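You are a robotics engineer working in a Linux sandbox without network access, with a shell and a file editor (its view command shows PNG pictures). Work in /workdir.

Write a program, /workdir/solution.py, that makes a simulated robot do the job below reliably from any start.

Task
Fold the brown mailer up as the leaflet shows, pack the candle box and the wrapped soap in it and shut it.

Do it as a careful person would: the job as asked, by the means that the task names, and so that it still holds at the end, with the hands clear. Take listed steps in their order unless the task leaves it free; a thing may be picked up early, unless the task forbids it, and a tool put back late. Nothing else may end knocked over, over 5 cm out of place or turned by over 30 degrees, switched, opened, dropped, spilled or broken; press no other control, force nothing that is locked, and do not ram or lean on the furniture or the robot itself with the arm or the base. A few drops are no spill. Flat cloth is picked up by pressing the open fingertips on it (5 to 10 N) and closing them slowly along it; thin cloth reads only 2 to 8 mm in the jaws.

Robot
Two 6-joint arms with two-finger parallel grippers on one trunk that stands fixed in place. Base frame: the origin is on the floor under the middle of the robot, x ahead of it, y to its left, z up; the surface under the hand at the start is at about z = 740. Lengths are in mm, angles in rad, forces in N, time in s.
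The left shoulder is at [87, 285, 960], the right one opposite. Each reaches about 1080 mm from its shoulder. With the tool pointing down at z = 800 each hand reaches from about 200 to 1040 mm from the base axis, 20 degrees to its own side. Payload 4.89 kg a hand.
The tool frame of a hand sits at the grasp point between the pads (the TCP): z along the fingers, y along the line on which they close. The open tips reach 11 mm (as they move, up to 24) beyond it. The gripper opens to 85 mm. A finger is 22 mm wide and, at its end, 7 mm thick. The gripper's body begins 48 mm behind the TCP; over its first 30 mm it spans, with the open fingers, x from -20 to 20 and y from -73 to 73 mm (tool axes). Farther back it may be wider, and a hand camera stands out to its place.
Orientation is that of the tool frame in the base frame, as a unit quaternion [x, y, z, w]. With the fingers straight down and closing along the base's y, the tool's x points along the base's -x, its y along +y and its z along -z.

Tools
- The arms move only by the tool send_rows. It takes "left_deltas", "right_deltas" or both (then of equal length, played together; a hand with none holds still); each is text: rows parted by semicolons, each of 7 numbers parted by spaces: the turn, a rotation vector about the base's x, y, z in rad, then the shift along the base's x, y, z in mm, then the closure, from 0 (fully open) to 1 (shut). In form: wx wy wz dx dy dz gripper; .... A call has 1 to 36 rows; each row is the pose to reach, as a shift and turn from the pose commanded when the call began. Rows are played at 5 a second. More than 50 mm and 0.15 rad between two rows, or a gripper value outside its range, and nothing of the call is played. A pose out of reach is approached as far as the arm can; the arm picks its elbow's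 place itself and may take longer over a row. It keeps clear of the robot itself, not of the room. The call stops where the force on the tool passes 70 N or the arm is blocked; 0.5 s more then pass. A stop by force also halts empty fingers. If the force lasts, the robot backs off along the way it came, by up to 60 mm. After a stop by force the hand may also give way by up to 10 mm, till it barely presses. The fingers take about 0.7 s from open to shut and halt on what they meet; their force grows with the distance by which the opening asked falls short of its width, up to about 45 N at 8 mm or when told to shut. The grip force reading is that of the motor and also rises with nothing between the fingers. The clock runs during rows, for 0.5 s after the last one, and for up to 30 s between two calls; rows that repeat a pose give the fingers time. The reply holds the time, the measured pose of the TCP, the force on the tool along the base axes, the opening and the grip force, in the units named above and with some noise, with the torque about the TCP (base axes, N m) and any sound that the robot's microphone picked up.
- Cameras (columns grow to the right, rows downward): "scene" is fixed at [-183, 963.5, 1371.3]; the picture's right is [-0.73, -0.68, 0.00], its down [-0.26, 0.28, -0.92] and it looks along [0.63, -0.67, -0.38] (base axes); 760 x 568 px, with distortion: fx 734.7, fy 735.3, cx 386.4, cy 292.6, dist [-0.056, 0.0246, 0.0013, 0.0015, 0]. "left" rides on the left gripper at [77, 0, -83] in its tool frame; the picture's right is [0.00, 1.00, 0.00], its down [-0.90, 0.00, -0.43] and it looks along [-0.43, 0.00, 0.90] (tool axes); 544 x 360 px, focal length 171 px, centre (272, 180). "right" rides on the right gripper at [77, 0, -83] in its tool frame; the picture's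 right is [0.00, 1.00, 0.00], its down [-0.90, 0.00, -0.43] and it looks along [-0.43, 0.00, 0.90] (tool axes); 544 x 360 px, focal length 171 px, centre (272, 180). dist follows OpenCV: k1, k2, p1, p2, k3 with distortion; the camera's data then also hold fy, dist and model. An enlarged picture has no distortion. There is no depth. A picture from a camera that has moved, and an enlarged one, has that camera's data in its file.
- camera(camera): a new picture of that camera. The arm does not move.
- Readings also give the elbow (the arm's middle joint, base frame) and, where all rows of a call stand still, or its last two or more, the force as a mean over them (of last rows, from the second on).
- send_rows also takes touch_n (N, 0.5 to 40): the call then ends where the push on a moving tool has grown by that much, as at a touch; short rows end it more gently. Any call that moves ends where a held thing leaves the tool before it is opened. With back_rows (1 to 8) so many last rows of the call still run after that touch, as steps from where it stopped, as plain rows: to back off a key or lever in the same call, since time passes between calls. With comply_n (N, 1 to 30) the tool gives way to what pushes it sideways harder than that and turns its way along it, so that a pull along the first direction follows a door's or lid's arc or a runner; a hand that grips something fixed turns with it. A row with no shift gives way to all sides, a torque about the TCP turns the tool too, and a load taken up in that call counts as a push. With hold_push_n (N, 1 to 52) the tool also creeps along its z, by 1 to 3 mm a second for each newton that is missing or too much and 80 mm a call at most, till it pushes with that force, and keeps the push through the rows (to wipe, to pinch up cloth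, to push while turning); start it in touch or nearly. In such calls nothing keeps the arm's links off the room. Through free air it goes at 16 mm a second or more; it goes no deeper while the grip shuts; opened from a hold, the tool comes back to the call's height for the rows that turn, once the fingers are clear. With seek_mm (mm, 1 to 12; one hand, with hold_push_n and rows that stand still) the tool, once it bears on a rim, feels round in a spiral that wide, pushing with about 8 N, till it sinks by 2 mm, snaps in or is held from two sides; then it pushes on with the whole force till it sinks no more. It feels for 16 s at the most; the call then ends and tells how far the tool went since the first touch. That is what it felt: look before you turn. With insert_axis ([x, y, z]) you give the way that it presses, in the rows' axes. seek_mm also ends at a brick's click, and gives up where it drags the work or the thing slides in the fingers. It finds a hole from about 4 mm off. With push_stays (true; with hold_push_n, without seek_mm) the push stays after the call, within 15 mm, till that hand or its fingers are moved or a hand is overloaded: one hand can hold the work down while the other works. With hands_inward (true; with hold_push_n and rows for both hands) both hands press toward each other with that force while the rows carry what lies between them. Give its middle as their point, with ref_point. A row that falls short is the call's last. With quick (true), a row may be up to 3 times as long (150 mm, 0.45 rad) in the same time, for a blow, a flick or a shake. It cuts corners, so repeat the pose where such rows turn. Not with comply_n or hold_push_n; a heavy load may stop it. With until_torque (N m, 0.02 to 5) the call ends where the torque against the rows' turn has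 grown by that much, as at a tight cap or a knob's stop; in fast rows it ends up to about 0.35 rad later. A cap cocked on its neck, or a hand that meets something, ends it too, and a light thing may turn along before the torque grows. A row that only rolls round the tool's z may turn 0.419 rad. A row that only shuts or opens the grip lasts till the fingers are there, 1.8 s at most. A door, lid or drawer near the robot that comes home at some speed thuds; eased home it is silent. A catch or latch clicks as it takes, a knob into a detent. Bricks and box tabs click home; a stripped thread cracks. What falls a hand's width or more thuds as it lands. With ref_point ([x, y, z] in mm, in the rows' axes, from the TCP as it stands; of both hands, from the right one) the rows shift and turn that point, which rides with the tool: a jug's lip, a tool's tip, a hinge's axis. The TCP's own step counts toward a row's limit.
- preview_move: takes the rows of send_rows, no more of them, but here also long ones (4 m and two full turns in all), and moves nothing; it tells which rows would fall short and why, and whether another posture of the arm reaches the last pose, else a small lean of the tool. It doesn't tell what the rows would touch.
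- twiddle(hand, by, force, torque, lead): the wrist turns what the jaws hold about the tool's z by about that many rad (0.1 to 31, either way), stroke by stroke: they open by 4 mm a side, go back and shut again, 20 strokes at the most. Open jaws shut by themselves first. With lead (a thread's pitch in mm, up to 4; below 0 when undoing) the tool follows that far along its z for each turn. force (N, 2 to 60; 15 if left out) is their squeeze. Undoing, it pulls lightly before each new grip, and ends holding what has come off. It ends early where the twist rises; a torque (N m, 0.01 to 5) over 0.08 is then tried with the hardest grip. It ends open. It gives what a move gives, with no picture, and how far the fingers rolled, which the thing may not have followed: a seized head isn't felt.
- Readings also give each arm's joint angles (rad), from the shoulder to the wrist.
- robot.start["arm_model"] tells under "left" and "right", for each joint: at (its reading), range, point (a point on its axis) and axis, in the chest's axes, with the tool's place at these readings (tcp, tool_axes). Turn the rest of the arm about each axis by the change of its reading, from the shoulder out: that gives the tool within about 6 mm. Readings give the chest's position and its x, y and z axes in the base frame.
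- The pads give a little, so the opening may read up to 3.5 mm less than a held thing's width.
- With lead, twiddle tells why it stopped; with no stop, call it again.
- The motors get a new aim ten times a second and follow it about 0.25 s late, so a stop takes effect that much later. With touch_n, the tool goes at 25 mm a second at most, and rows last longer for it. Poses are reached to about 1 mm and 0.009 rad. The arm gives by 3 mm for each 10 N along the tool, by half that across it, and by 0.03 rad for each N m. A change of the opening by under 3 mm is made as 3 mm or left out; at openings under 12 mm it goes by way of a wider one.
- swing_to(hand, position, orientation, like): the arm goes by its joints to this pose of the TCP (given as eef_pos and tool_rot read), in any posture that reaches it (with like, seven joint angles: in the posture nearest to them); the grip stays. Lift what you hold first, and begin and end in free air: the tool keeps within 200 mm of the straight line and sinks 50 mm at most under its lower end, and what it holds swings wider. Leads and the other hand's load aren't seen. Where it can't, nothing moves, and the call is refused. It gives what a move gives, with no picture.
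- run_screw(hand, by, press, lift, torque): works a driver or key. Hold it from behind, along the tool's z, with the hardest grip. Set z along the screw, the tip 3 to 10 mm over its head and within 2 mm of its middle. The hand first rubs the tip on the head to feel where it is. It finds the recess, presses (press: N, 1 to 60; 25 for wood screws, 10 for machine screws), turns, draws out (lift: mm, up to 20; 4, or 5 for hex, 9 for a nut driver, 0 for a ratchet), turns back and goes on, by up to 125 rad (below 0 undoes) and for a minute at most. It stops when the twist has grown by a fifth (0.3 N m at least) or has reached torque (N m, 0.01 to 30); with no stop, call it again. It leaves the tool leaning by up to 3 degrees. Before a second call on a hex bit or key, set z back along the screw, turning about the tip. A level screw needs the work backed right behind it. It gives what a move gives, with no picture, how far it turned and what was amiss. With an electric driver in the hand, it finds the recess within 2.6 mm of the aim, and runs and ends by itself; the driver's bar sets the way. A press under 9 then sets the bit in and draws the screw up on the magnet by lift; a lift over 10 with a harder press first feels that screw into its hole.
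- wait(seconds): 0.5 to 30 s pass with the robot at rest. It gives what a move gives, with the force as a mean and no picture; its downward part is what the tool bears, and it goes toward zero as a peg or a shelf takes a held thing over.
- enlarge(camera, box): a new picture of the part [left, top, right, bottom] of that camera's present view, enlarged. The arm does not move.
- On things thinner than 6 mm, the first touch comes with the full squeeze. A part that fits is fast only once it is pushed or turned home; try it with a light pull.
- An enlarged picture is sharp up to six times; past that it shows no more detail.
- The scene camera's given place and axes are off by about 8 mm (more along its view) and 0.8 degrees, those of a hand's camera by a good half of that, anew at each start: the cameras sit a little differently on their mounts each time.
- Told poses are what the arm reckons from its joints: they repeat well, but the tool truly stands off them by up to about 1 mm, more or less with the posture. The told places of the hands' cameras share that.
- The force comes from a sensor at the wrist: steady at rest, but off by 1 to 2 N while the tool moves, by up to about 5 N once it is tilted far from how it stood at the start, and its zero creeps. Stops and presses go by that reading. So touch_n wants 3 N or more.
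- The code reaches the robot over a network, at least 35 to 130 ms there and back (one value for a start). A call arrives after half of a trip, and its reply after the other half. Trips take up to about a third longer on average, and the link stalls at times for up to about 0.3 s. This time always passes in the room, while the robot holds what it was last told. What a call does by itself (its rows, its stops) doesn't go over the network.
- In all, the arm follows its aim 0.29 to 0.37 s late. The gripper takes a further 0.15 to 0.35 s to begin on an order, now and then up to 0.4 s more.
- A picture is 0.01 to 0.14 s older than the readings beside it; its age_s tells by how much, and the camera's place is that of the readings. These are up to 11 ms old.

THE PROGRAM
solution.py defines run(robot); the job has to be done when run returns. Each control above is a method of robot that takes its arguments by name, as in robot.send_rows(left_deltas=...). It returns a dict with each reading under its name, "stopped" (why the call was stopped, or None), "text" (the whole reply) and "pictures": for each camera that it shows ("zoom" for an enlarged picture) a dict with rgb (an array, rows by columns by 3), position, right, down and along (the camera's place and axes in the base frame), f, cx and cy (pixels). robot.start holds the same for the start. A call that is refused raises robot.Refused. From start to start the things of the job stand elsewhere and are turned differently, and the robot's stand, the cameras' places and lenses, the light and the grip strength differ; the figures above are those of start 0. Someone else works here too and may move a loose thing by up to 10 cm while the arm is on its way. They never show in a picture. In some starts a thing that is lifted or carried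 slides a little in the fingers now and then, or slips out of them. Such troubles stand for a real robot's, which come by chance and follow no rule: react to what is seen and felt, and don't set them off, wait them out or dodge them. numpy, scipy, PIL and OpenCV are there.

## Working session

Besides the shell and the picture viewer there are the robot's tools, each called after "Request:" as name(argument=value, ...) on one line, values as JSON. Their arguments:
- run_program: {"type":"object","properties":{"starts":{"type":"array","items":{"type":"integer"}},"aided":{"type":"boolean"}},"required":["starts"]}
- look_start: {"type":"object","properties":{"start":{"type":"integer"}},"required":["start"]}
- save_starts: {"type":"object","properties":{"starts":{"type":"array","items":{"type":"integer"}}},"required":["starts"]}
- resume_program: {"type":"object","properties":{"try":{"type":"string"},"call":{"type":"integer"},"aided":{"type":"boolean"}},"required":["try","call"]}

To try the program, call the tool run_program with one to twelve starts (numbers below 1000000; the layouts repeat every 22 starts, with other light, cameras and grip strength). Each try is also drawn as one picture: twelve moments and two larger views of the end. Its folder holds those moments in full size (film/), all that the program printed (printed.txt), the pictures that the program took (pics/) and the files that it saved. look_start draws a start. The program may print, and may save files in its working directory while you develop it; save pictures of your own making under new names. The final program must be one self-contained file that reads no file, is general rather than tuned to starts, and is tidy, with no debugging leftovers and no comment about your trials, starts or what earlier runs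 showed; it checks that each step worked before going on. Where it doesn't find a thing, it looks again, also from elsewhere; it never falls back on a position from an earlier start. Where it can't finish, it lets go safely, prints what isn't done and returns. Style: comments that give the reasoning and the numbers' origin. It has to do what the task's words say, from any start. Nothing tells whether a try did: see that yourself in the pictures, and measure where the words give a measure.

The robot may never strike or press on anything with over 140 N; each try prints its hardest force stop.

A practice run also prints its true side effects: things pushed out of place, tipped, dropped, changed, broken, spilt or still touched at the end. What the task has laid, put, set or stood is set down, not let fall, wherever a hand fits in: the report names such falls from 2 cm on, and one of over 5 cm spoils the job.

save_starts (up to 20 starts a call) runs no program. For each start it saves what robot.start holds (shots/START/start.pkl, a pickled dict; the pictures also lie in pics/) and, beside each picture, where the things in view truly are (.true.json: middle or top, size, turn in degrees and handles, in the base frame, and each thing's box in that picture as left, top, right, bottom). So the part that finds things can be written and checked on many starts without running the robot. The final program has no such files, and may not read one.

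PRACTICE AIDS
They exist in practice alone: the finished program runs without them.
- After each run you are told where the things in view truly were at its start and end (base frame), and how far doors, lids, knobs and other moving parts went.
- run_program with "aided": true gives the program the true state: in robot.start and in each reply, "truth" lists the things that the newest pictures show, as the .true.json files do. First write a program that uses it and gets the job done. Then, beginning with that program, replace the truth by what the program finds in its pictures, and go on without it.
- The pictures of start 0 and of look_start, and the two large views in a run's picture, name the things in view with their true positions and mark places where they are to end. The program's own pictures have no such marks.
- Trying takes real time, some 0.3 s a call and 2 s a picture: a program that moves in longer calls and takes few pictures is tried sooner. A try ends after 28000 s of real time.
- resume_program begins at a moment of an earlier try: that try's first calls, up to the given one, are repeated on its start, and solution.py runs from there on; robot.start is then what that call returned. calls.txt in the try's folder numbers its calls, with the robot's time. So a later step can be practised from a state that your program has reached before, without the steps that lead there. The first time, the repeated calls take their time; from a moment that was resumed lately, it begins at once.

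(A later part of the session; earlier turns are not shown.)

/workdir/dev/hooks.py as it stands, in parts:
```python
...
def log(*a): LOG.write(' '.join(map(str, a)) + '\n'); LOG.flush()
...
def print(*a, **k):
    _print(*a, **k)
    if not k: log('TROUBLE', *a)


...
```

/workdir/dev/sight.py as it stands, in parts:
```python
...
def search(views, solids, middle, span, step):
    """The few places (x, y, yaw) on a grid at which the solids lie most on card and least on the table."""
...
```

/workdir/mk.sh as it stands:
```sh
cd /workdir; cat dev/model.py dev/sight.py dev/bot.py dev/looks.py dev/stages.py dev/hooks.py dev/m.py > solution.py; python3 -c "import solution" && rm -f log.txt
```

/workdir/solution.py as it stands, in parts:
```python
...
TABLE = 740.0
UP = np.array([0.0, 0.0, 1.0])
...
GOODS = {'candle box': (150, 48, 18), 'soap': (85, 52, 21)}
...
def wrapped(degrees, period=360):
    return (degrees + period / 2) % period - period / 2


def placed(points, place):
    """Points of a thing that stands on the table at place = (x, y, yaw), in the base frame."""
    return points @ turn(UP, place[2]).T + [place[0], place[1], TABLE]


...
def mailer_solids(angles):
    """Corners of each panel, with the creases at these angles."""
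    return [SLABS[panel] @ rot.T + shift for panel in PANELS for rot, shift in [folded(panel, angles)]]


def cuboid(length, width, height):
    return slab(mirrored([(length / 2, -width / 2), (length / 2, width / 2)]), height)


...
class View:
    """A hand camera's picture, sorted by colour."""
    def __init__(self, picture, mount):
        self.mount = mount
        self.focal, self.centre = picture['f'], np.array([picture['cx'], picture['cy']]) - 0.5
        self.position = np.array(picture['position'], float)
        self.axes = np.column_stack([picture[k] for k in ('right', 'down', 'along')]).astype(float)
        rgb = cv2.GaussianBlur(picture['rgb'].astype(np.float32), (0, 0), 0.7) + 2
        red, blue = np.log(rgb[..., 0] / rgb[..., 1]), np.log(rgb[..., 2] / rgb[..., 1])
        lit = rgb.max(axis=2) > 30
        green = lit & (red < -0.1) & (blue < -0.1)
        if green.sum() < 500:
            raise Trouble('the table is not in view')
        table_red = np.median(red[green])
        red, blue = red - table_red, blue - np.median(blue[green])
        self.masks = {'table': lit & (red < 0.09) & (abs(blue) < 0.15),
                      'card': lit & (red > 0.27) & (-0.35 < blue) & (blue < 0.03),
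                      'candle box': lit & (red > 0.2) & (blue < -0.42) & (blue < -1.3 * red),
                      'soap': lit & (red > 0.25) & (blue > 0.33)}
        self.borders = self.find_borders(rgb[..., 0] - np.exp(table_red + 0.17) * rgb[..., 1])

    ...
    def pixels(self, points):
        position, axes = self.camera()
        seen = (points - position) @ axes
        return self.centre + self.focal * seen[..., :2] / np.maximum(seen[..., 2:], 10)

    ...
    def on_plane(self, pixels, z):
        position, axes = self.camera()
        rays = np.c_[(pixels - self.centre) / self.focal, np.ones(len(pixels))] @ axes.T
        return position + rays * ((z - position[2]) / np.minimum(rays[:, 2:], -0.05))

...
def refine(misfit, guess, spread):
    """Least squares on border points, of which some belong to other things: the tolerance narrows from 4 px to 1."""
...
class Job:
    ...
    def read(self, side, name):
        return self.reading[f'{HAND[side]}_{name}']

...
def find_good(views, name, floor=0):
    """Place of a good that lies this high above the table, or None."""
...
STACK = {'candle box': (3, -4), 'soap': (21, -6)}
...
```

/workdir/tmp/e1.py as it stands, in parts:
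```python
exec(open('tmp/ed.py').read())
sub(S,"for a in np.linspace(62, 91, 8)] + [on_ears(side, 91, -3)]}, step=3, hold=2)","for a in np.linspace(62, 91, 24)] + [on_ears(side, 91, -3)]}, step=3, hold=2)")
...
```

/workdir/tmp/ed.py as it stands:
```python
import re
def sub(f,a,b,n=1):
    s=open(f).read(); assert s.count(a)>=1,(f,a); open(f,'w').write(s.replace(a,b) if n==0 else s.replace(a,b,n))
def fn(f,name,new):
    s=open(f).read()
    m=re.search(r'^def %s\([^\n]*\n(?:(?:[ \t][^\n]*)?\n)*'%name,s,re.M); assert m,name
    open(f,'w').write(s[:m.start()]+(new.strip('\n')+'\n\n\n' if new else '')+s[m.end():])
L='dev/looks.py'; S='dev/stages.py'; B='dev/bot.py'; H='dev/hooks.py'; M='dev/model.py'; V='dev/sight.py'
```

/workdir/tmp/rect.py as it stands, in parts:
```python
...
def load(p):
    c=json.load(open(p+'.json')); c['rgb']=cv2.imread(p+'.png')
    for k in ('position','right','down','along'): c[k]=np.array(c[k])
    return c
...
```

```bash
cd /workdir; grep -nE "^ *(23[3-9]|24[0-6])\b" runs/061_start12/calls.txt | cut -c1-260; ls runs/061_start12 runs/061_start12/film; for s in 13 14 15 17 19; do echo == $s; grep -A8 "STEP 11" runs/061_start$s/log.txt | cut -c1-160; done
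```

```text
233:233 594.7 s camera
234:234 594.8 s camera
235:235 599.3 s send_rows
236:236 602.5 s send_rows
237:237 604.1 s send_rows
238:238 605.7 s send_rows
239:239 612.2 s send_rows
240:240 616.5 s send_rows
241:241 618.5 s send_rows
242:242 619.6 s send_rows
243:243 622.9 s send_rows
244:244 622.9 s camera
245:245 623.0 s camera
246:246 629.6 s send_rows
runs/061_start12:
calls.txt
film
film.png
log.txt
looks.pkl
pics
printed.txt
solution.py
states.pkl

runs/061_start12/film:
00_0s.png
01_25s.png
02_49s.png
03_82s.png
04_109s.png
05_140s.png
06_179s.png
07_232s.png
08_289s.png
09_445s.png
10_554s.png
11_677s.png
== 13
STEP 11 fold the left wing from call 217 t=594
  hold_rim:2 #218 r[115 -18 68] F[-0 1 -0] w60 g0 (-0) d[1 -1 -0] 
  bear_down:1 #219 r[114 -17 61] F[1 -3 31] w63 g10 (0) d[1 -1 -0] 
  fold_wing:4 #220 l[-134 88 120] F[1 0 2] w0 g34 (31) d[1 -1 -0] 
  fold_wing:5 #221 l[-59 51 122] F[-1 -2 0] w0 g34 (30) d[-0 -3 1] Lw=172 L=-5
  fold_wing:6 #222 l[-180 33 173] F[1 0 0] w0 g34 (30) d[-0 -3 1] Lw=94
  leave_rim:1 #224 r[113 -17 81] F[-0 1 -1] w60 g0 (1) d[-0 -3 1] 
  leave_rim:2 #225 r[149 -17 141] F[-0 1 -1] w60 g0 (1) d[-0 -3 1] 
  look:4 #226 r[290 -30 210] F[-0 0 -0] w85 g0 | l[-289 -30 208] F[-0 0 0] w85 g0 d[-0 -3 1] 
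== 14
STEP 11 fold the left wing from call 260 t=664
  hold_rim:2 #261 r[116 -18 68] F[0 -1 -0] w59 g0 (-0) d[2 -1 1] 
  bear_down:1 #262 r[113 -17 62] F[1 -6 32] w61 g9 (-0) d[2 -1 1] 
  fold_wing:4 #263 l[-134 90 120] F[0 2 -1] w0 g34 (31) d[2 -1 1] 
  fold_wing:5 #264 l[-60 51 122] F[-1 -3 0] w0 g34 (30) d[1 -2 2] Lw=172 L=-4
  fold_wing:6 #265 l[-180 34 173] F[0 2 -0] w0 g34 (30) d[1 -2 2] Lw=91
  leave_rim:1 #267 r[113 -18 81] F[0 -1 -1] w59 g0 (-0) d[1 -2 2] 
  leave_rim:2 #268 r[149 -17 141] F[0 -1 -0] w59 g0 (-0) d[1 -2 2] 
  look:4 #269 r[290 -30 210] F[0 -0 -0] w84 g0 | l[-290 -30 209] F[0 0 -0] w85 g0 d[1 -2 2] 
== 15
STEP 11 fold the left wing from call 226 t=585
  hold_rim:2 #227 r[116 -18 68] F[-1 1 1] w60 g0 (-0) d[-0 -1 -0] 
  bear_down:1 #228 r[114 -17 61] F[1 -3 32] w62 g11 (-1) d[-0 -1 -0] 
  fold_wing:4 #229 l[-135 88 120] F[-1 1 -1] w0 g45 (31) d[-0 -1 -0] 
  fold_wing:5 #230 l[-61 51 123] F[-2 -4 2] w0 g44 (31) d[-1 -2 2] Lw=172 L=-6
  fold_wing:6 #231 l[-181 33 173] F[-2 0 -1] w0 g44 (30) d[-1 -2 2] Lw=95
  leave_rim:1 #233 r[113 -17 80] F[-1 1 0] w60 g0 (-1) d[-2 -2 2] 
  leave_rim:2 #234 r[150 -17 141] F[-1 2 0] w60 g0 (-1) d[-2 -2 2] 
  look:4 #235 r[290 -29 210] F[-1 1 0] w85 g0 | l[-290 -31 210] F[-2 1 -0] w85 g0 d[-2 -2 2] 
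== 17
STEP 11 fold the left wing from call 237 t=631
  hold_rim:2 #238 r[115 -18 69] F[0 -2 3] w60 g0 (-1) d[-1 -0 -0] 
  bear_down:1 #239 r[113 -17 61] F[1 -6 31] w61 g9 (-1) d[-1 -0 -0] 
  fold_wing:4 #240 l[-135 90 120] F[-0 -0 -0] w0 g42 (30) d[-1 -0 -0] 
  fold_wing:5 #241 l[-61 51 123] F[-0 -1 -1] w0 g42 (30) d[-2 -2 2] Lw=172 L=-6
  fold_wing:6 #242 l[-181 34 174] F[-0 0 -2] w0 g42 (31) d[-2 -2 2] Lw=92
  leave_rim:1 #244 r[113 -17 81] F[0 -2 2] w60 g0 (-2) d[-2 -2 1] 
  leave_rim:2 #245 r[149 -18 141] F[0 -2 2] w60 g0 (-2) d[-2 -2 1] 
  look:4 #246 r[289 -30 209] F[-1 -1 2] w83 g0 | l[-290 -30 210] F[0 1 -1] w85 g0 d[-2 -2 1] 
== 19
STEP 11 fold the left wing from call 218 t=568
  hold_rim:2 #219 r[115 -18 68] F[1 -0 -0] w59 g0 (1) d[0 -2 0] 
  bear_down:1 #220 r[112 -16 63] F[2 -4 33] w62 g11 (1) d[0 -2 0] 
  fold_wing:4 #221 l[-135 90 120] F[3 -1 -1] w0 g37 (33) d[0 -2 0] 
  fold_wing:5 #222 l[-61 52 122] F[-1 -2 6] w0 g38 (30) d[-1 -3 1] Lw=172 L=-5
  fold_wing:6 #223 l[-181 34 173] F[2 -1 2] w0 g38 (30) d[-1 -3 1] Lw=91
  leave_rim:1 #225 r[112 -17 82] F[-0 -1 -0] w60 g0 (2) d[-1 -2 1] 
  leave_rim:2 #226 r[148 -17 143] F[-0 -0 -0] w60 g0 (2) d[-1 -2 1] 
  look:4 #227 r[290 -30 211] F[-0 -0 -0] w85 g0 | l[-289 -30 209] F[1 0 1] w85 g0 d[-1 -2 1] 
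```

```bash
cd /workdir; python3 - <<'E'
import glob,re
for d in sorted(glob.glob('runs/057_*')+glob.glob('runs/061_*')):
    hold=False; out=[]
    for l in open(d+'/log.txt'):
        n=l.split(':')[0].strip()
        if n=='bear_down':
            hold=True
            out.append('B '+re.search(r'[rl]\[.*?\] F\[.*?\]',l)[0]+re.search(r' d\[.*?\]',l)[0]) if re.search(r'[rl]\[-?11[0-9] ',l) else None
            continue
        if n in('let_up','leave_rim','look','retreat'): hold=False
        m=re.search(r'\((-?\d+)\)',l)
        if hold and m and int(m[1])<22: out.append('   LOW '+l.strip()[:130])
    print(d); print('\n'.join(out))
E
grep -B12 -A25 "no grip" runs/061_start14/log.txt | cut -c1-200
```

```text
runs/057_start10
B r[114 -17 60] F[2 -3 32] d[0 -1 -0]
B l[-114 -17 61] F[-3 -5 31] d[0 -1 0]
B l[-114 -17 61] F[-4 -5 31] d[0 -1 -0]
B l[-114 -17 60] F[-5 -4 31] d[1 -0 -0]
B l[-114 -17 61] F[-5 -4 30] d[-1 1 0]
B l[-114 -17 61] F[-5 -4 31] d[-0 1 0]
runs/057_start11
B r[114 -17 61] F[2 -5 33] d[0 -1 1]
B l[-116 -16 58] F[-6 -4 36] d[-0 -0 -1]
B l[-113 -17 61] F[1 -5 31] d[0 -1 -1]
B l[-113 -18 61] F[1 -5 32] d[0 -1 0]
runs/057_start2
B r[112 -18 62] F[2 -3 33] d[0 -2 -0]
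B l[-112 -17 62] F[-2 -4 32] d[0 -2 -0]
B l[-114 -17 61] F[-3 -5 32] d[0 -2 1]
B l[-113 -17 61] F[-3 -4 32] d[0 -2 0]
runs/057_start5
B r[113 -17 62] F[3 -4 32] d[1 -0 -0]
B l[-115 -17 59] F[-4 -4 33] d[1 -0 -0]
B l[-113 -17 61] F[-2 -3 31] d[-0 -0 -0]
B l[-113 -17 61] F[-1 -4 32] d[-0 -0 -0]
runs/057_start6
B r[113 -17 60] F[2 -2 29] d[-1 1 1]
B l[-113 -17 61] F[1 -1 33] d[-0 -0 0]
B l[-113 -17 61] F[-2 -2 32] d[0 -1 0]
B l[-113 -17 61] F[-2 -3 32] d[-0 -1 0]
runs/057_start8
B r[113 -19 62] F[3 -5 33] d[1 -1 1]
B l[-114 -17 60] F[0 -2 32] d[0 -2 -1]
   LOW fold_wing:5 #222 r[60 51 123] F[1 -0 -1] w0 g42 (-1) d[7 25 11] Rw=71
   LOW fold_wing:6 #223 r[181 33 174] F[1 -2 -0] w0 g43 (-1) d[7 25 11]
B l[-114 -16 59] F[-1 -3 31] d[1 -2 0]
B l[-113 -16 61] F[-2 -5 32] d[1 -2 -0]
B l[-113 -17 61] F[-0 -3 32] d[0 -1 0]
B l[-113 -17 61] F[-1 -4 32] d[1 -1 0]
B l[-113 -17 61] F[-1 -4 33] d[0 -2 0]
runs/061_start12
B r[114 -16 59] F[5 -1 32] d[-1 -1 -0]
   LOW fold_wing:4 #238 l[-135 90 119] F[-1 1 1] w0 g47 (-1) d[-7 -1 -0]
   LOW fold_wing:5 #239 l[-61 51 124] F[-4 -1 3] w0 g46 (-2) d[-15 -37 13] L=23 B=91 T=3
   LOW fold_wing:6 #240 l[-181 33 174] F[-1 -0 1] w0 g46 (0) d[-13 -59 23] L=10
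runs/061_start13
B r[114 -17 61] F[1 -3 31] d[1 -1 -0]
B l[-112 -18 61] F[-0 -3 32] d[1 -2 -1]
B l[-113 -17 61] F[-1 -4 33] d[1 -1 -1]
B l[-113 -17 61] F[0 -3 33] d[1 -1 0]
   LOW shut:14 #264 r[15 -63 83] F[6 7 14] w58 g18 (2) d[5 -37 -6] L=69 T=114
   LOW shut:15 #265 r[15 -65 77] F[9 -5 25] w60 g24 (1) d[5 -37 -6] L=75 T=110
   LOW shut:16 #267 r[14 -69 134] F[-0 0 -1] w54 g0 (0) d[9 -40 -6] T=75 L=43
B l[-113 -17 61] F[-1 -3 31] d[1 -2 -1]
runs/061_start14
B r[113 -17 62] F[1 -6 32] d[2 -1 1]
B l[-112 -17 61] F[-0 -4 34] d[1 -1 0]
B l[-113 -17 61] F[-1 -5 33] d[2 -0 0]
B l[-113 -17 61] F[-1 -4 33] d[2 -0 0]
runs/061_start15
B r[114 -17 61] F[1 -3 32] d[-0 -1 -0]
B l[-114 -18 61] F[-4 -4 32] d[-1 -0 0]
B l[-114 -17 60] F[-4 -3 31] d[0 -1 0]
B l[-114 -17 60] F[-5 -3 32] d[0 -0 -0]
runs/061_start17
B r[113 -17 61] F[1 -6 31] d[-1 -0 -0]
B l[-113 -17 61] F[-3 -4 33] d[0 -0 -1]
B l[-113 -17 61] F[-2 -4 32] d[-0 -1 0]
B l[-114 -17 60] F[-3 -3 31] d[-0 -0 -0]
runs/061_start19
B r[112 -16 63] F[2 -4 33] d[0 -2 0]
B l[-113 -17 62] F[0 -4 32] d[1 -1 0]
B l[-113 -17 61] F[0 -4 31] d[1 -2 -0]
B l[-114 -17 61] F[1 -3 31] d[1 -2 0]
  latch:15 #197 l[-105 -12 84] F[0 -2 0] w40 g0 (1) d[2 0 -0] 
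  let_go:2 #198 r[46 -61 37] F[0 -1 0] w40 g0 (0) d[2 0 -0] 
  let_go:3 #199 r[83 -62 119] F[-0 -1 -0] w40 g0 (1) d[2 0 -0] 
  look:4 #200 r[290 -30 210] F[-0 -1 -0] w85 g0 | l[-290 -30 209] F[0 0 -0] w85 g0 d[2 0 -0] 
  LOOK look 681.5 2.1 -90.3 err 0.5 1.1 -0.3 F=89/90 L=-1/-1 Rbe=90/90 Lbe=90/90 Rfe=90/90 Lfe=90/90 B=90/88 Ro=92/90 Rt=100/94 Ri=85/85 Lo=90/90 Lt=95/94 Li=85/86
STEP 9 pack the candle box from call 202 t=561
  take:6 #203 l[-0 0 127] F[0 1 -0] w85 g0 (-0) d[1 -0 0] 
  overviews:3 #205 r[190 -0 290] F[0 -1 1] w85 g0 | l[-190 -0 290] F[0 -0 -1] w85 g0 d[1 -0 0] 
  take:6 #208 l[0 0 127] F[0 -0 -0] w85 g0 (1) d[1 -0 0] 
  take:6 #210 l[-0 0 127] F[-0 -0 -0] w85 g0 (1) d[1 -0 0] B=89
  overviews:3 #212 r[190 -0 290] F[1 -1 1] w85 g0 | l[-190 0 290] F[0 1 -2] w85 g0 d[1 -0 0] 
  take:6 #215 l[-0 0 126] F[0 -0 -0] w85 g0 (1) d[1 -0 0] 
TROUBLE Trying to pack the candle box: no grip on the candle box.
  retreat:12 #217 l[-386 22 126] F[-0 0 -0] w85 g0 (1) d[1 -0 0] 
  retreat:12 #218 l[-386 22 197] F[-0 -0 -1] w85 g0 (2) d[1 -0 0] 
  retreat:12 #219 l[-386 22 257] F[-0 -0 -1] w85 g0 (2) d[1 -0 0] 
  look:4 #220 r[290 -30 210] F[-0 -1 0] w85 g0 | l[-290 -30 210] F[0 1 -0] w85 g0 d[1 -0 0] 
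  LOOK look 681.5 2.1 -90.3 err 0.5 1.1 -0.3 F=89/90 L=-1/-1 Rbe=90/90 Lbe=90/90 Rfe=90/90 Lfe=90/90 B=90/89 Ro=92/90 Rt=101/94 Ri=85/85 Lo=90/90 Lt=96/94 Li=85/86
  take:6 #223 l[-0 0 127] F[1 0 -0] w85 g0 (-0) d[1 -0 0] 
  overviews:3 #225 r[189 -1 290] F[1 -1 1] w85 g0 | l[-190 0 289] F[0 1 -1] w85 g0 d[1 -0 0] 
  take:6 #228 l[-0 -0 127] F[-0 -1 -1] w85 g0 (1) d[1 -0 0] 
  take:14 #230 l[0 -1 29] F[-0 0 -1] w81 g0 (1) d[1 -0 0] 
  take:15 #231 l[-0 -1 7] F[-0 -0 -1] w81 g0 (1) d[1 -0 0] 
  take:16 #232 l[-0 -1 6] F[0 -1 -1] w48 g18 (2) d[1 -0 0] 
      * candle box [689.0, 437.0, 750.0] -> [689.0, 437.0, 791.0] 51.0 tilt 0
  pack:6 #233 l[-0 -0 47] F[0 -0 -2] w48 g18 (2) d[1 -0 0] 
      * candle box [689.0, 437.0, 791.0] -> [678.0, 1.0, 800.0] -90.0 tilt 0
      * candle box [678.0, 1.0, 800.0] -> [678.0, 1.0, 768.0] -90.0 tilt 0
  pack:7 #235 l[0 -4 25] F[1 -0 -1] w48 g17 (1) d[2 1 -1] 
  set_down:2 #236 l[1 -3 13] F[-0 1 -1] w48 g9 (2) d[2 1 -1] 
  set_down:4 #237 l[1 -4 14] F[-0 1 -0] w54 g0 (2) d[2 -2 0] 
  set_down:5 #238 l[1 -4 114] F[0 0 -1] w54 g0 (1) d[2 -1 0] 
  pack:10 #239 l[1 -9 129] F[0 0 -1] w54 g0 (2) d[2 -1 0] 
  pack:12 #241 l[-190 -20 150] F[1 0 -1] w54 g0 (1) d[2 -1 0] 
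  look:4 #242 r[290 -30 210] F[-0 -0 0] w85 g0 | l[-290 -30 209] F[0 0 -0] w83 g0 d[2 -1 0] 
  LOOK look 680.5 1.2 -90.5 err 0.5 1.2 -0.5 F=89/89 L=-2/-2 Rbe=90/90 Lbe=90/90 Rfe=90/90 Lfe=90/90 B=89/89 Ro=92/90 Rt=101/94 Ri=85/85 Lo=90/90 Lt=96/94 Li=85/86
STEP 10 pack the soap from call 244 t=635
  take:6 #245 r[1 -0 130] F[1 -1 1] w85 g0 (-1) d[1 -0 0] 
```

```bash
cd /workdir; ls runs/061_start14/pics | tr '\n' ' ' | cut -c1-3000; cat tmp/sheet.py; grep -E "candle" runs/061_start14/log.txt | head
```

```text
000_left.json 000_left.png 000_right.json 000_right.png 000_scene.json 000_scene.png 002_right.json 002_right.png 003_left.json 003_left.png 006_left.json 006_left.png 012_left.json 012_left.png 014_left.json 014_left.png 027_right.json 027_right.png 047_right.json 047_right.png 048_left.json 048_left.png 057_right.json 057_right.png 058_left.json 058_left.png 061_right.json 061_right.png 062_left.json 062_left.png 065_right.json 065_right.png 066_left.json 066_left.png 068_right.json 068_right.png 069_left.json 069_left.png 090_right.json 090_right.png 091_left.json 091_left.png 124_right.json 124_right.png 125_left.json 125_left.png 134_right.json 134_right.png 135_left.json 135_left.png 151_right.json 151_right.png 152_left.json 152_left.png 167_right.json 167_right.png 168_left.json 168_left.png 211_right.json 211_right.png 212_left.json 212_left.png 243_right.json 243_right.png 244_left.json 244_left.png 246_left.json 246_left.png 248_right.json 248_right.png 249_left.json 249_left.png 251_left.json 251_left.png 253_left.json 253_left.png 256_right.json 256_right.png 257_left.json 257_left.png 259_left.json 259_left.png 264_right.json 264_right.png 265_left.json 265_left.png 267_left.json 267_left.png 269_right.json 269_right.png 270_left.json 270_left.png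 272_left.json 272_left.png 284_left.json 284_left.png 287_right.json 287_right.png 288_left.json 288_left.png 290_right.json 290_right.png 301_right.json 301_right.png 304_right.json 304_right.png 305_left.json 305_left.png 316_right.json 316_right.png 317_left.json 317_left.png 328_right.json 328_right.png 329_left.json 329_left.png 344_right.json 344_right.png 345_left.json 345_left.png 361_right.json 361_right.png 362_left.json 362_left.png 
import cv2,numpy as np,glob,sys,os
# usage: sheet.py [run] [pattern] [cols] [width] [from] [to]
a=sys.argv[1:]
run=a[0] if a and a[0]!='-' else sorted(glob.glob('runs/*'),key=lambda s:int(s[5:].split('_')[0]))[-1]
if not run.startswith('runs'): run=glob.glob('runs/%03d_*'%int(run))[0]
pat=a[1] if len(a)>1 else 'zoom'
cols=int(a[2]) if len(a)>2 else 3
W=int(a[3]) if len(a)>3 else 500
f=sorted(glob.glob(run+'/film/*.png')) if pat=='film' else sorted(glob.glob(run+'/pics/*%s*.png'%pat))
if len(a)>4: f=f[int(a[4]):int(a[5]) if len(a)>5 else None]
ims=[]
H=None
for x in f:
    i=cv2.imread(x); H=H or int(W*i.shape[0]/i.shape[1]); i=cv2.resize(i,(W,H),interpolation=cv2.INTER_AREA); cv2.putText(i,os.path.basename(x)[:-4],(4,16),0,.55,(0,0,255),2); ims.append(i)
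while len(ims)%cols: ims.append(ims[0]*0)
cv2.imwrite('tmp/a.png',np.vstack([np.hstack(ims[k:k+cols]) for k in range(0,len(ims),cols)])); print(run,len(f))
      * candle box [786.0, 345.0, 749.0] -> [826.0, 308.0, 749.0] 51.0 tilt 0
      * candle box [825.0, 309.0, 750.0] -> [825.0, 309.0, 775.0] 51.0 tilt 0
      * candle box [825.0, 309.0, 775.0] -> [688.0, 438.0, 760.0] 51.0 tilt 0
STEP 9 pack the candle box from call 202 t=561
TROUBLE Trying to pack the candle box: no grip on the candle box.
      * candle box [689.0, 437.0, 750.0] -> [689.0, 437.0, 791.0] 51.0 tilt 0
      * candle box [689.0, 437.0, 791.0] -> [678.0, 1.0, 800.0] -90.0 tilt 0
      * candle box [678.0, 1.0, 800.0] -> [678.0, 1.0, 768.0] -90.0 tilt 0
```

```bash
cd /workdir; python3 - <<'E'
import cv2,numpy as np,json,sys
sys.path.insert(0,'.')
import solution as S
ims=[]
for n in ('246_left','249_left','251_left','253_left','267_left','272_left'):
    p=json.load(open(f'runs/061_start14/pics/{n}.json')); im=cv2.imread(f'runs/061_start14/pics/{n}.png'); p['rgb']=im[...,::-1]
    v=S.View(p,np.zeros(6)); r=S.find_good([v],'candle box'); print(n,r)
    o=im.copy(); o[v.masks['candle box']]=(0,0,255)
    ims.append(np.hstack([im,o]))
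cv2.imwrite('tmp/a.png',cv2.resize(np.vstack([np.hstack(ims[k:k+2]) for k in (0,2,4)]),None,fx=.75,fy=.75,interpolation=cv2.INTER_AREA))
E
rm -f log.txt
```

```text
246_left None
249_left [686. 441.  51.]
251_left [684. 438.  51.]
253_left None
267_left None
272_left [688. 439.  50.]
```

View /workdir/tmp/a.png

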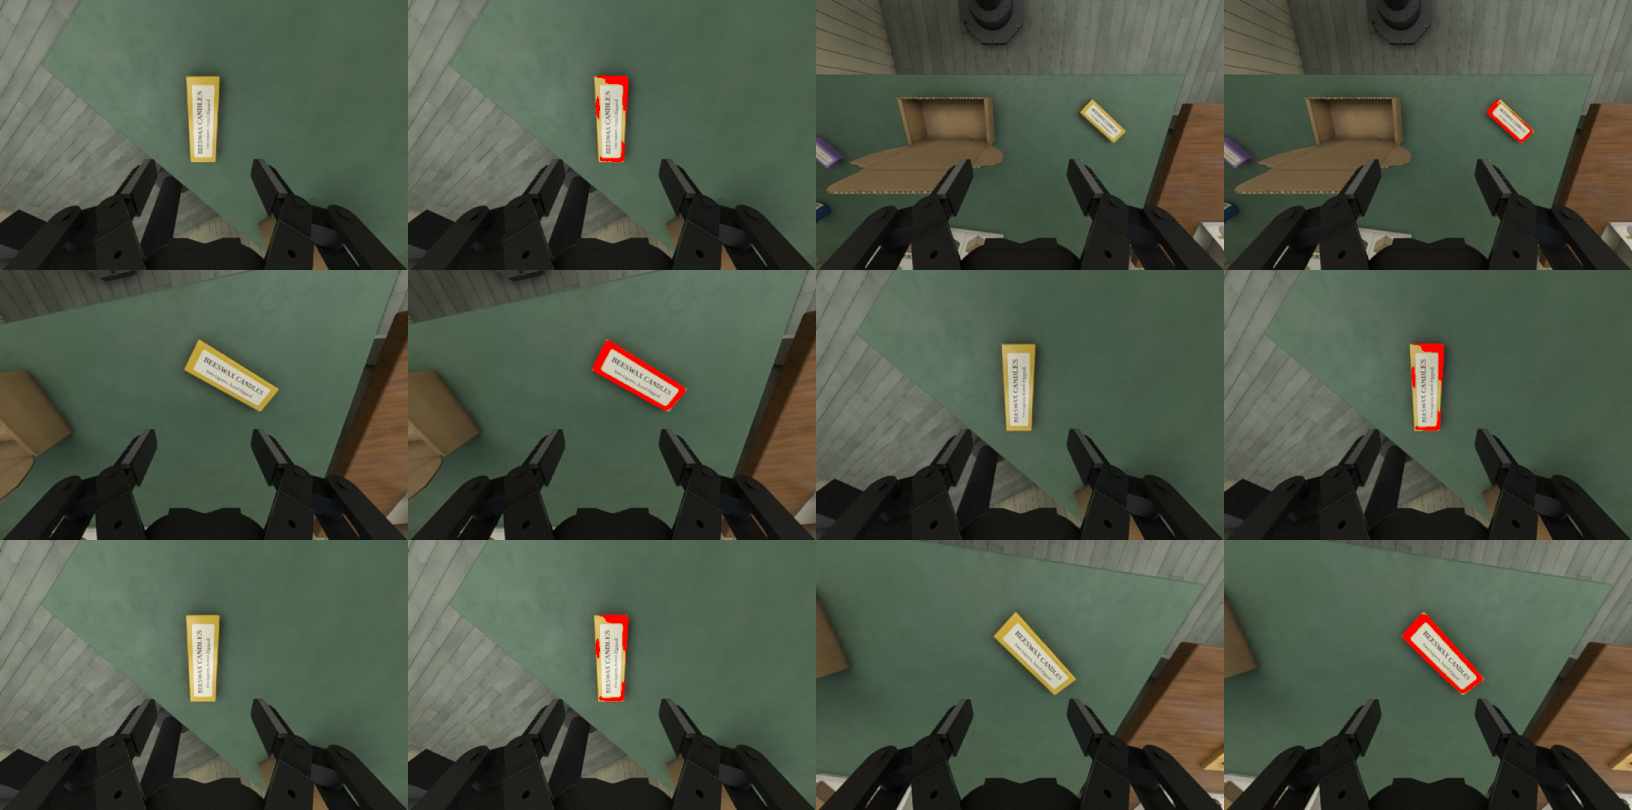

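```bash
cd /workdir; cat > tmp/col.py <<'E'
import cv2,numpy as np,json,sys,glob,pickle
sys.path.insert(0,'.')
import solution as S
np.set_printoptions(precision=2,suppress=True,linewidth=200)
def chans(rgb):
    rgb = cv2.GaussianBlur(rgb.astype(np.float32), (0, 0), 0.7) + 2
    red, blue = np.log(rgb[..., 0] / rgb[..., 1]), np.log(rgb[..., 2] / rgb[..., 1])
    lit = rgb.max(axis=2) > 30
    green = lit & (red < -0.1) & (blue < -0.1)
    return red-np.median(red[green]), blue-np.median(blue[green]), np.log(rgb[...,1]/np.median(rgb[...,1][green])), lit
plot=np.full((700,700,3),255,np.uint8)
acc={'candle':[], 'card':[], 'label':[], 'soap':[]}
for d in sorted(glob.glob('runs/057_*')+glob.glob('runs/061_*')+glob.glob('runs/054_*')):
    for rec in pickle.load(open(d+'/looks.pkl','rb')):
        if rec['fn']!='survey' and not (rec['fn']=='look' and ('outer',-1) not in rec['before'][1]): continue
        for p in rec['pics']:
            v=S.View(p,np.zeros(6)); r,b,g,lit=chans(p['rgb'])
            t=rec['T'].get('candle box')
            if t:
                pl=(*t['centre'][:2],t['yaw'])
                q=v.pixels(S.placed(S.cuboid(150,48,18),pl))
                if (q>5).all() and (q<(540,355)).all():
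                    m=np.zeros(r.shape,np.uint8); cv2.fillConvexPoly(m,cv2.convexHull(np.rint(q).astype(np.int32)),1); m=cv2.dilate(m,np.ones((7,7)))>0
                    k=m&(b<-0.25)&(g>0.3)
                    if k.sum()>30: acc['candle'].append(np.c_[r[k],b[k],g[k]][np.argsort(b[k])[:k.sum()//2]])
            if rec['true'] is not None:
                m=np.zeros(r.shape,np.uint8)
                for s in S.mailer_solids(rec['A']): cv2.fillConvexPoly(m,cv2.convexHull(np.rint(v.pixels(S.placed(s,rec['true']))).astype(np.int32)),1)
                k=(cv2.erode(m,np.ones((9,9)))>0)&(r>0.25)&lit
                if k.sum()>300: acc['card'].append(np.c_[r[k],b[k],g[k]][::50])
for n,c in (('card',(255,0,0)),('candle',(0,0,255))):
    a=np.vstack(acc[n]); print(n,len(acc[n]),np.percentile(a,[0.1,1,10,50,90,99,99.9],axis=0).T)
    for r,b,g in a[::3]: cv2.circle(plot,(int(r*600),int(100-b*500)),1,c,-1)
for n in ('246_left','251_left'):
    im=cv2.imread(f'runs/061_start14/pics/{n}.png')[...,::-1]; r,b,g,lit=chans(im); k=(b<-0.2)&(g>0.4)
    print(n,np.percentile(np.c_[r[k],b[k],g[k]],[10,30,50,70,90],axis=0).T)
    for x,y in zip(r[k],b[k]): cv2.circle(plot,(int(x*600),int(100-y*500)),1,(0,160,0),-1)
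for t in np.arange(0,1.2,.1):
    cv2.putText(plot,'%.1f'%t,(int(t*600),12),0,.35,(0,0,0)); cv2.putText(plot,'%.1f'%-t,(0,int(100+t*500)),0,.35,(0,0,0))
cv2.imwrite('tmp/a.png',plot)
E
python3 tmp/col.py; rm -f log.txt
```

```text
card 394 [[ 0.25  0.32  0.37  0.39  0.42  0.49  0.56]
 [-0.47 -0.35 -0.16 -0.12 -0.08 -0.04  0.14]
 [-1.31 -0.88 -0.11  0.23  0.41  0.48  0.51]]
candle 362 [[ 0.25  0.31  0.35  0.37  0.39  0.4   0.4 ]
 [-0.95 -0.93 -0.83 -0.66 -0.46 -0.35 -0.3 ]
 [ 0.3   0.31  0.39  0.5   0.57  0.7   0.78]]
246_left [[ 0.34  0.35  0.36  0.37  0.38]
 [-0.76 -0.6  -0.46 -0.35 -0.29]
 [ 0.47  0.52  0.56  0.6   0.64]]
251_left [[ 0.35  0.37  0.38  0.39  0.39]
 [-0.86 -0.8  -0.72 -0.61 -0.43]
 [ 0.46  0.49  0.5   0.52  0.55]]
```

View /workdir/tmp/a.png

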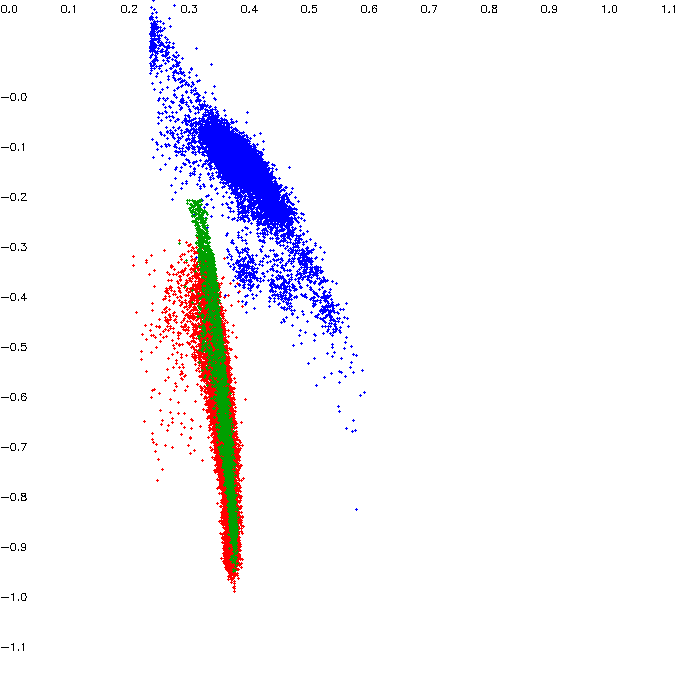

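```bash
cd /workdir; cp solution.py tmp/prev.py; cat > tmp/e.py <<'E'
exec(open('tmp/ed.py').read())
sub(V,"""        red, blue = red - table_red, blue - np.median(blue[green])
""","""        red, blue = red - table_red, blue - np.median(blue[green])
        bright = rgb[..., 1] > 1.25 * np.median(rgb[green, 1])
""")
sub(V,"""'candle box': lit & (red > 0.2) & (blue < -0.42) & (blue < -1.3 * red),""","""'candle box': lit & (red > 0.2) & (blue < np.where(bright, -0.7, -1.3) * np.maximum(red, 0.32)),""")
E
python3 tmp/e.py; sh mk.sh; cat > tmp/cmp.py <<'E'
import cv2,numpy as np,json,sys,glob,pickle
from multiprocessing import Pool
sys.path[:0]=['.','tmp']
import solution as S, prev as P
def one(f):
    p=json.load(open(f[:-3]+'json')); p['rgb']=cv2.imread(f)[...,::-1]
    try: a,b=(M.find_good([M.View(p,np.zeros(6))],'candle box') for M in (P,S))
    except Exception as e: return f,None,None
    return f,a,b
fs=[f for d in sorted(glob.glob('runs/057_*')+glob.glob('runs/061_*')+glob.glob('runs/054_*')) for f in sorted(glob.glob(d+'/pics/*.png')) if 'scene' not in f]
R=Pool(8).map(one,fs); n=0
for f,a,b in R:
    if (a is None)!=(b is None) or a is not None and (np.linalg.norm(a[:2]-b[:2])>4 or abs(S.wrapped(a[2]-b[2],180))>3):
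        if a is not None and b is None or abs(b[1])>90: print(f[5:-4].replace('/pics/',' '),a,b)
        else: n+=1
print(len(R),sum(a is not None for f,a,b in R),sum(b is not None for f,a,b in R),n)
E
nproc; python3 tmp/cmp.py; rm -f log.txt
```

```text
2
054_start0 002_right [776. 431.  82.] [777. 435.  82.]
054_start0 033_right None [783. 477.  83.]
054_start0 092_left [776. 481.  82.] [782. 527.  82.]
054_start0 102_right None [783. 478.  83.]
054_start0 118_right None [783. 477.  83.]
054_start0 135_right None [783. 476.  82.]
054_start0 179_right None [783. 476.  83.]
054_start0 189_right None [783. 477.  83.]
054_start0 202_right None [782. 477.  83.]
054_start0 215_right None [783. 478.  83.]
054_start1 003_left [637. 393. 118.] [610. 367.  71.]
054_start1 006_left None [607. 368.  70.]
054_start1 009_left [635. 393. 102.] [610. 368.  70.]
054_start1 012_left None [607. 367.  70.]
054_start1 015_left None [610. 368.  70.]
054_start1 018_left None [607. 368.  70.]
054_start1 021_left [638. 393. 103.] [610. 367.  70.]
054_start1 051_right None [765. 461.  71.]
054_start1 077_right None [750. 420.  70.]
054_start1 087_right None [764. 460.  70.]
054_start1 097_right None [763. 459.  70.]
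054_start1 107_right None [763. 459.  70.]
054_start1 114_right None [745. 426.  69.]
054_start1 117_right None [765. 460.  70.]
054_start1 137_right None [763. 459.  70.]
054_start1 169_right None [762. 461.  71.]
054_start1 179_right None [764. 460.  70.]
054_start1 195_right None [764. 460.  71.]
054_start1 211_right None [764. 459.  70.]
054_start1 247_right None [764. 461.  71.]
054_start1 277_right None [764. 460.  71.]
054_start4 000_right None [803. 406.   6.]
054_start4 066_left [809. 414.  -3.] [859. 402.  49.]
054_start4 069_right [763. 411. 174.] [758. 411. 176.]
054_start8 000_right None [1012.  251.   58.]
054_start8 105_right None [906. 424.  57.]
054_start8 116_right None [906. 425.  57.]
054_start8 132_right None [906. 424.  57.]
054_start8 149_right None [906. 424.  57.]
054_start8 194_right None [907. 425.  57.]
057_start10 006_left None [649. 361.  59.]
057_start10 012_left None [648. 361.  59.]
057_start10 018_left None [648. 361.  59.]
057_start10 056_right [824. 439.  59.] [825. 443.  59.]
057_start10 057_left None [832. 403.  27.]
057_start10 066_right None [825. 441.  58.]
057_start10 098_right [824. 440.  59.] [825. 444.  59.]
057_start10 218_right [824. 436.  57.] [821. 440.  60.]
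057_start10 250_right None [821. 441.  60.]
057_start11 000_right None [690. 259. -14.]
057_start11 003_left [662. 261.  22.] [628. 293. 164.]
057_start2 003_left None [606. 302. 125.]
057_start2 121_right None [742. 494. 117.]
057_start2 165_left [737. 466. 125.] None
057_start2 209_left [737. 466. 125.] None
057_start5 027_left [912. 399.  22.] None
057_start5 036_right [884. 433. 136.] [889. 428. 135.]
057_start5 037_left [958. 411. 135.] None
057_start5 045_left [962. 407. 136.] None
057_start5 047_right [891. 428. 135.] [885. 433. 135.]
057_start5 048_left [953. 416. 134.] None
057_start5 114_right None [856. 464. 129.]
057_start5 131_right [890. 427. 134.] [865. 454. 133.]
057_start5 148_right [871. 449. 133.] [866. 454. 132.]
057_start5 224_right None [851. 475.  74.]
057_start6 000_left None [849. 367. 143.]
057_start6 056_right None [907. 505.  55.]
057_start6 116_right None [835. 560. 139.]
057_start8 000_right None [1012.  251.   58.]
057_start8 136_right None [902. 419.  58.]
061_start12 061_left None [665. 453.   7.]
061_start13 000_left None [807. 100. 101.]
061_start13 003_left [782. 106.  63.] [810. 100. 101.]
061_start13 104_right None [824. 532.  74.]
061_start13 116_left [813. 425.  99.] None
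061_start13 132_left [814. 422. 100.] None
061_start13 191_right None [827. 449. 101.]
061_start13 223_right None [827. 450. 101.]
061_start14 000_left None [827. 382.  44.]
061_start14 003_left [772. 330.  51.] [786. 347.  51.]
061_start14 062_left [661. 411.  51.] None
061_start14 066_left None [691. 440.  50.]
061_start14 246_left None [688. 441.  51.]
061_start14 253_left None [689. 441.  51.]
061_start14 267_left None [689. 441.  51.]
061_start15 000_right None [753. 212.  59.]
061_start17 000_right None [764. 316.  67.]
061_start17 237_left None [670. 429.  67.]
061_start17 242_left [690. 430.  89.] [670. 430.  67.]
061_start19 060_left [886. 539. 120.] [890. 533. 120.]
875 449 502 11
```

```bash
cd /workdir; cat > tmp/vw.py <<'E'
import cv2,numpy as np,json,sys
sys.path.insert(0,'.')
import solution as S
ims=[]; name=sys.argv[1]
for n in sys.argv[2:]:
    d,n=n.split(':')
    p=json.load(open(f'runs/{d}/pics/{n}.json')); im=cv2.imread(f'runs/{d}/pics/{n}.png'); p['rgb']=im[...,::-1].copy()
    v=S.View(p,np.zeros(6)); r=S.find_good([v],name); print(n,r)
    im[v.masks[name]]=(0,0,255)
    if r is not None: cv2.polylines(im,[cv2.convexHull(np.rint(v.pixels(S.placed(S.cuboid(*S.GOODS[name]),r))).astype(np.int32))],True,(255,255,0))
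    ims.append(im)
while len(ims)%3: ims.append(ims[0]*0)
cv2.imwrite('tmp/a.png',np.vstack([np.hstack(ims[k:k+3]) for k in range(0,len(ims),3)]))
E
python3 tmp/vw.py 'candle box' 054_start4:066_left 057_start10:057_left 057_start2:165_left 057_start5:027_left 057_start5:037_left 061_start13:116_left 061_start14:062_left 057_start5:224_right 054_start0:092_left; rm -f log.txt
```

```text
066_left [859. 402.  49.]
057_left [832. 403.  27.]
165_left None
027_left None
037_left None
116_left None
062_left None
224_right [851. 475.  74.]
092_left [782. 527.  82.]
```

View /workdir/tmp/a.png

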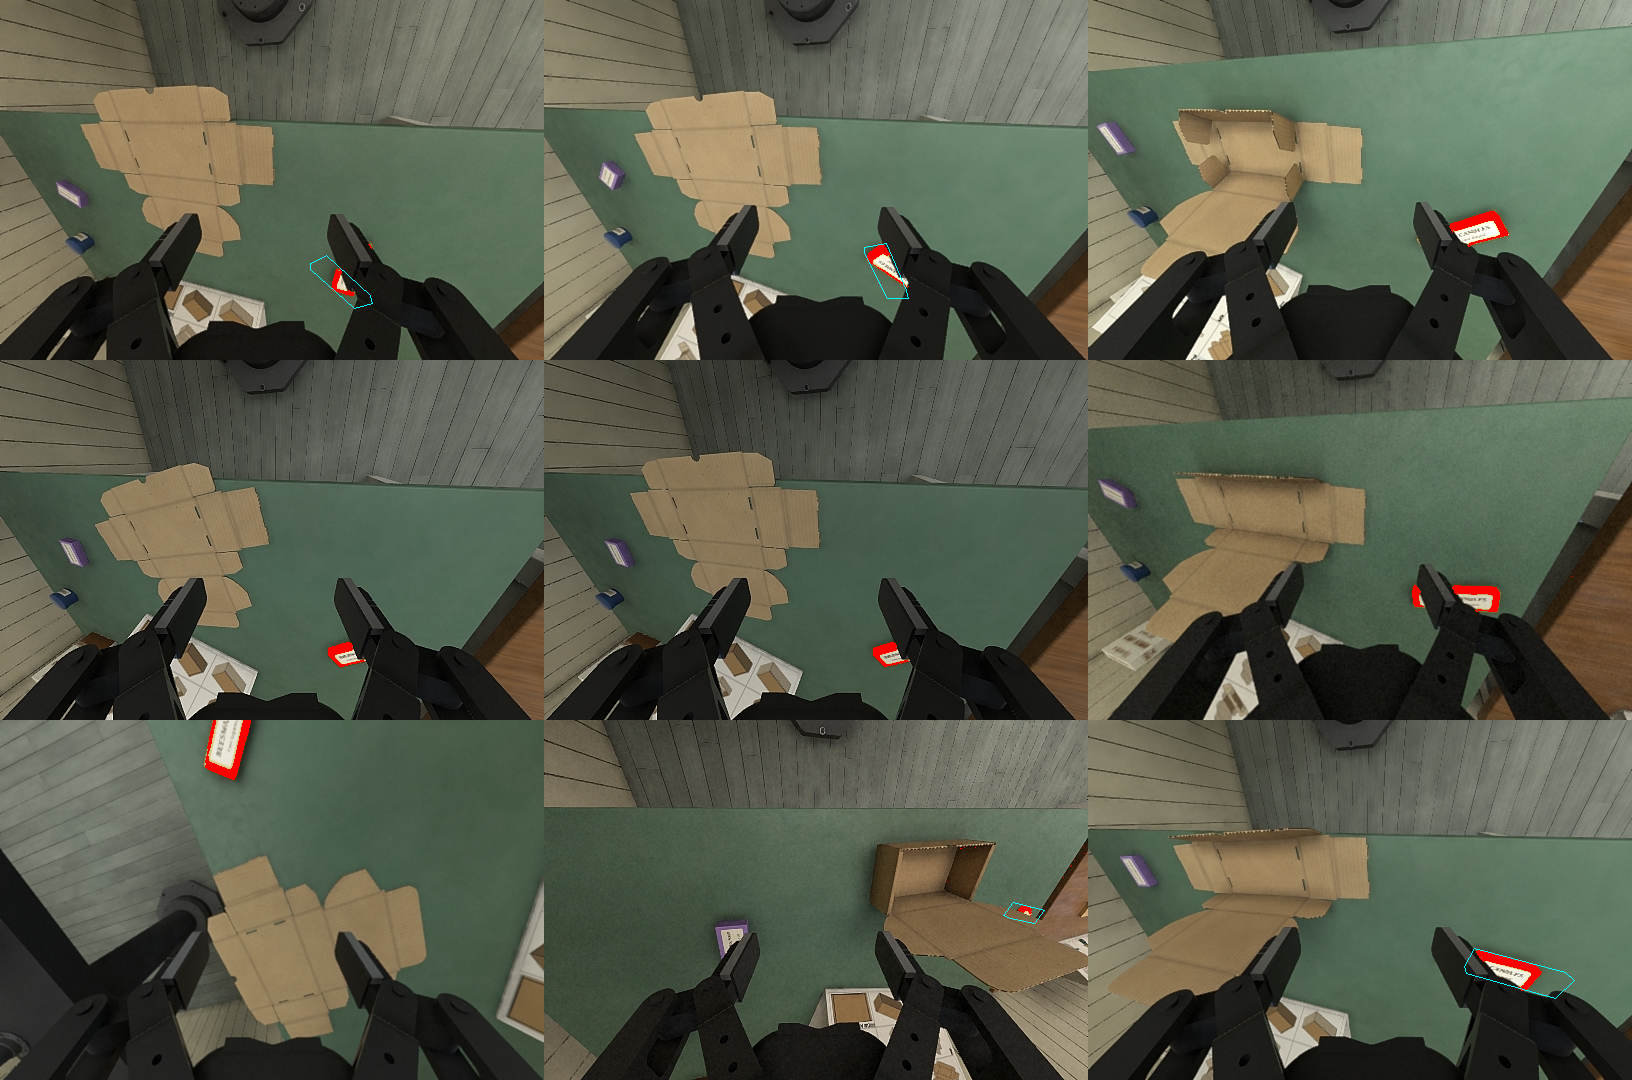

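```bash
cd /workdir; cat > tmp/e.py <<'E'
exec(open('tmp/ed.py').read())
fn(L,'find_good','''def find_good(views, name, floor=0):
    """Place of a good that lies this high above the table, or None."""
    length, width, height = GOODS[name]
    solid = cuboid(length, width, height) + floor * UP
    most, best = 0, None
    for view in views:
        mask = cv2.morphologyEx(view.masks[name].astype(np.uint8), cv2.MORPH_CLOSE, np.ones((5, 5)))
        for contour in cv2.findContours(mask, cv2.RETR_EXTERNAL, cv2.CHAIN_APPROX_NONE)[0]:
            outline = view.on_plane(contour[:, 0], TABLE + floor + height / 2)[:, :2]
            (x, y), (a, b), yaw = cv2.minAreaRect(outline.astype(np.float32))
            if x < 1150 and abs(y) < 620 and 0.6 < max(a, b) / length < 1.6 and 0.5 < min(a, b) / width < 2:
                place = refine(partial(misfits, [view], name, [solid]), (x, y, yaw if a > b else yaw + 90), np.full(3, 15.0))
                model, blob = (cv2.convexHull(p.astype(np.float32)) for p in (view.pixels(placed(solid, place)), contour))
                shared = cv2.intersectConvexConvex(model, blob)[0]
                if shared > max(most, 0.7 * cv2.contourArea(model), 0.7 * cv2.contourArea(blob)):
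                    most, best = shared, place
    return best
''')
E
python3 tmp/e.py; sh mk.sh; cat > tmp/cmp.py <<'E'
import cv2,numpy as np,json,sys,glob,pickle
sys.path[:0]=['.','tmp']
import solution as S, prev as P
# survey pictures against truth; hover / in-box pictures old against new
for name in S.GOODS:
    errs=[];miss=0
    for d in sorted(glob.glob('runs/057_*')+glob.glob('runs/061_*')+glob.glob('runs/054_*')):
        for rec in pickle.load(open(d+'/looks.pkl','rb')):
            if rec['fn']!='survey': continue
            t=rec['T'][name]; r=S.find_good([S.View(p,np.zeros(6)) for p in rec['pics'][:2]],name)
            if r is None: miss+=1; print('miss',d,name)
            else: errs.append((np.linalg.norm(r[:2]-t['centre'][:2]),abs(S.wrapped(r[2]-t['yaw'],180))))
    print(name,np.round(errs).T,miss)
for d in sorted(glob.glob('runs/057_*')+glob.glob('runs/061_*')):
    out=[]
    for f in sorted(glob.glob(d+'/pics/*.png')):
        if 'scene' in f: continue
        p=json.load(open(f[:-3]+'json'))
        if p['position'][2]>740+265: continue
        p['rgb']=cv2.imread(f)[...,::-1]; v=S.View(p,np.zeros(6)); w=P.View(p,np.zeros(6))
        c=v.on_plane(np.array([[272,150.]]),760)[0]
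        inbox=abs(c[1])<60 and int(f.split('/')[-1][:3])>150
        r=[(n[0],M.find_good([u],n,S.STACK[n][0]*inbox)) for n in S.GOODS for M,u in ((P,w),(S,v))]
        out.append(('I' if inbox else '')+''.join(n if x is not None and np.linalg.norm(x[:2]-c[:2])<110 else '-' for n,x in r))
    print(d,*out)
E
python3 tmp/cmp.py; rm -f log.txt
```

```text
candle box [[15.  2. 16.  7.  5.  8.  3.  6.  7. 11.  2.  5.  5.  8. 17.  2.  3.  6.]
 [ 0.  1.  0.  0.  0.  1.  1.  1.  0.  1.  0.  0.  1.  0.  1.  0.  1.  0.]] 0
soap [[ 1. 10.  9. 15. 19.  2. 14.  7.  7. 10. 10. 19.  9.  4. 11. 12. 10.  8.]
 [ 1.  1.  1.  0.  1.  1.  5.  1.  0.  0.  0.  1.  0.  0.  0.  2.  1.  0.]] 0
runs/057_start10 -c-- -c-- -c-- cc-- --ss cc-- Icc-- --ss I--ss
runs/057_start11 cc-- --ss cc-- Icc-- --ss I--ss
runs/057_start2 cc-- cc-- cc-- cc-- Icc-- --ss I--ss
runs/057_start5 cc-- cc-- Icc-- --ss I--ss
runs/057_start6 cc-- --ss cc-- Icc-- --ss I--ss
runs/057_start8 cc-- cc-- Icc-- --ss I--ss
runs/061_start12 cc-- cc-- cc-- --ss cc-- Icc-- --ss I--ss
runs/061_start13 cc-- cc-- Icc-- --ss I--ss
runs/061_start14 cc-- cc-- cc-- --ss -c-- cc-- -c-- cc-- -c-- cc-- Icc-- --ss I--ss
runs/061_start15 cc-- cc-- Icc-- --ss I--ss
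runs/061_start17 cc-- --ss -c-- cc-- cc-- Icc-- --ss I--ss
runs/061_start19 cc-- --ss cc-- Icc-- --ss I--ss
```

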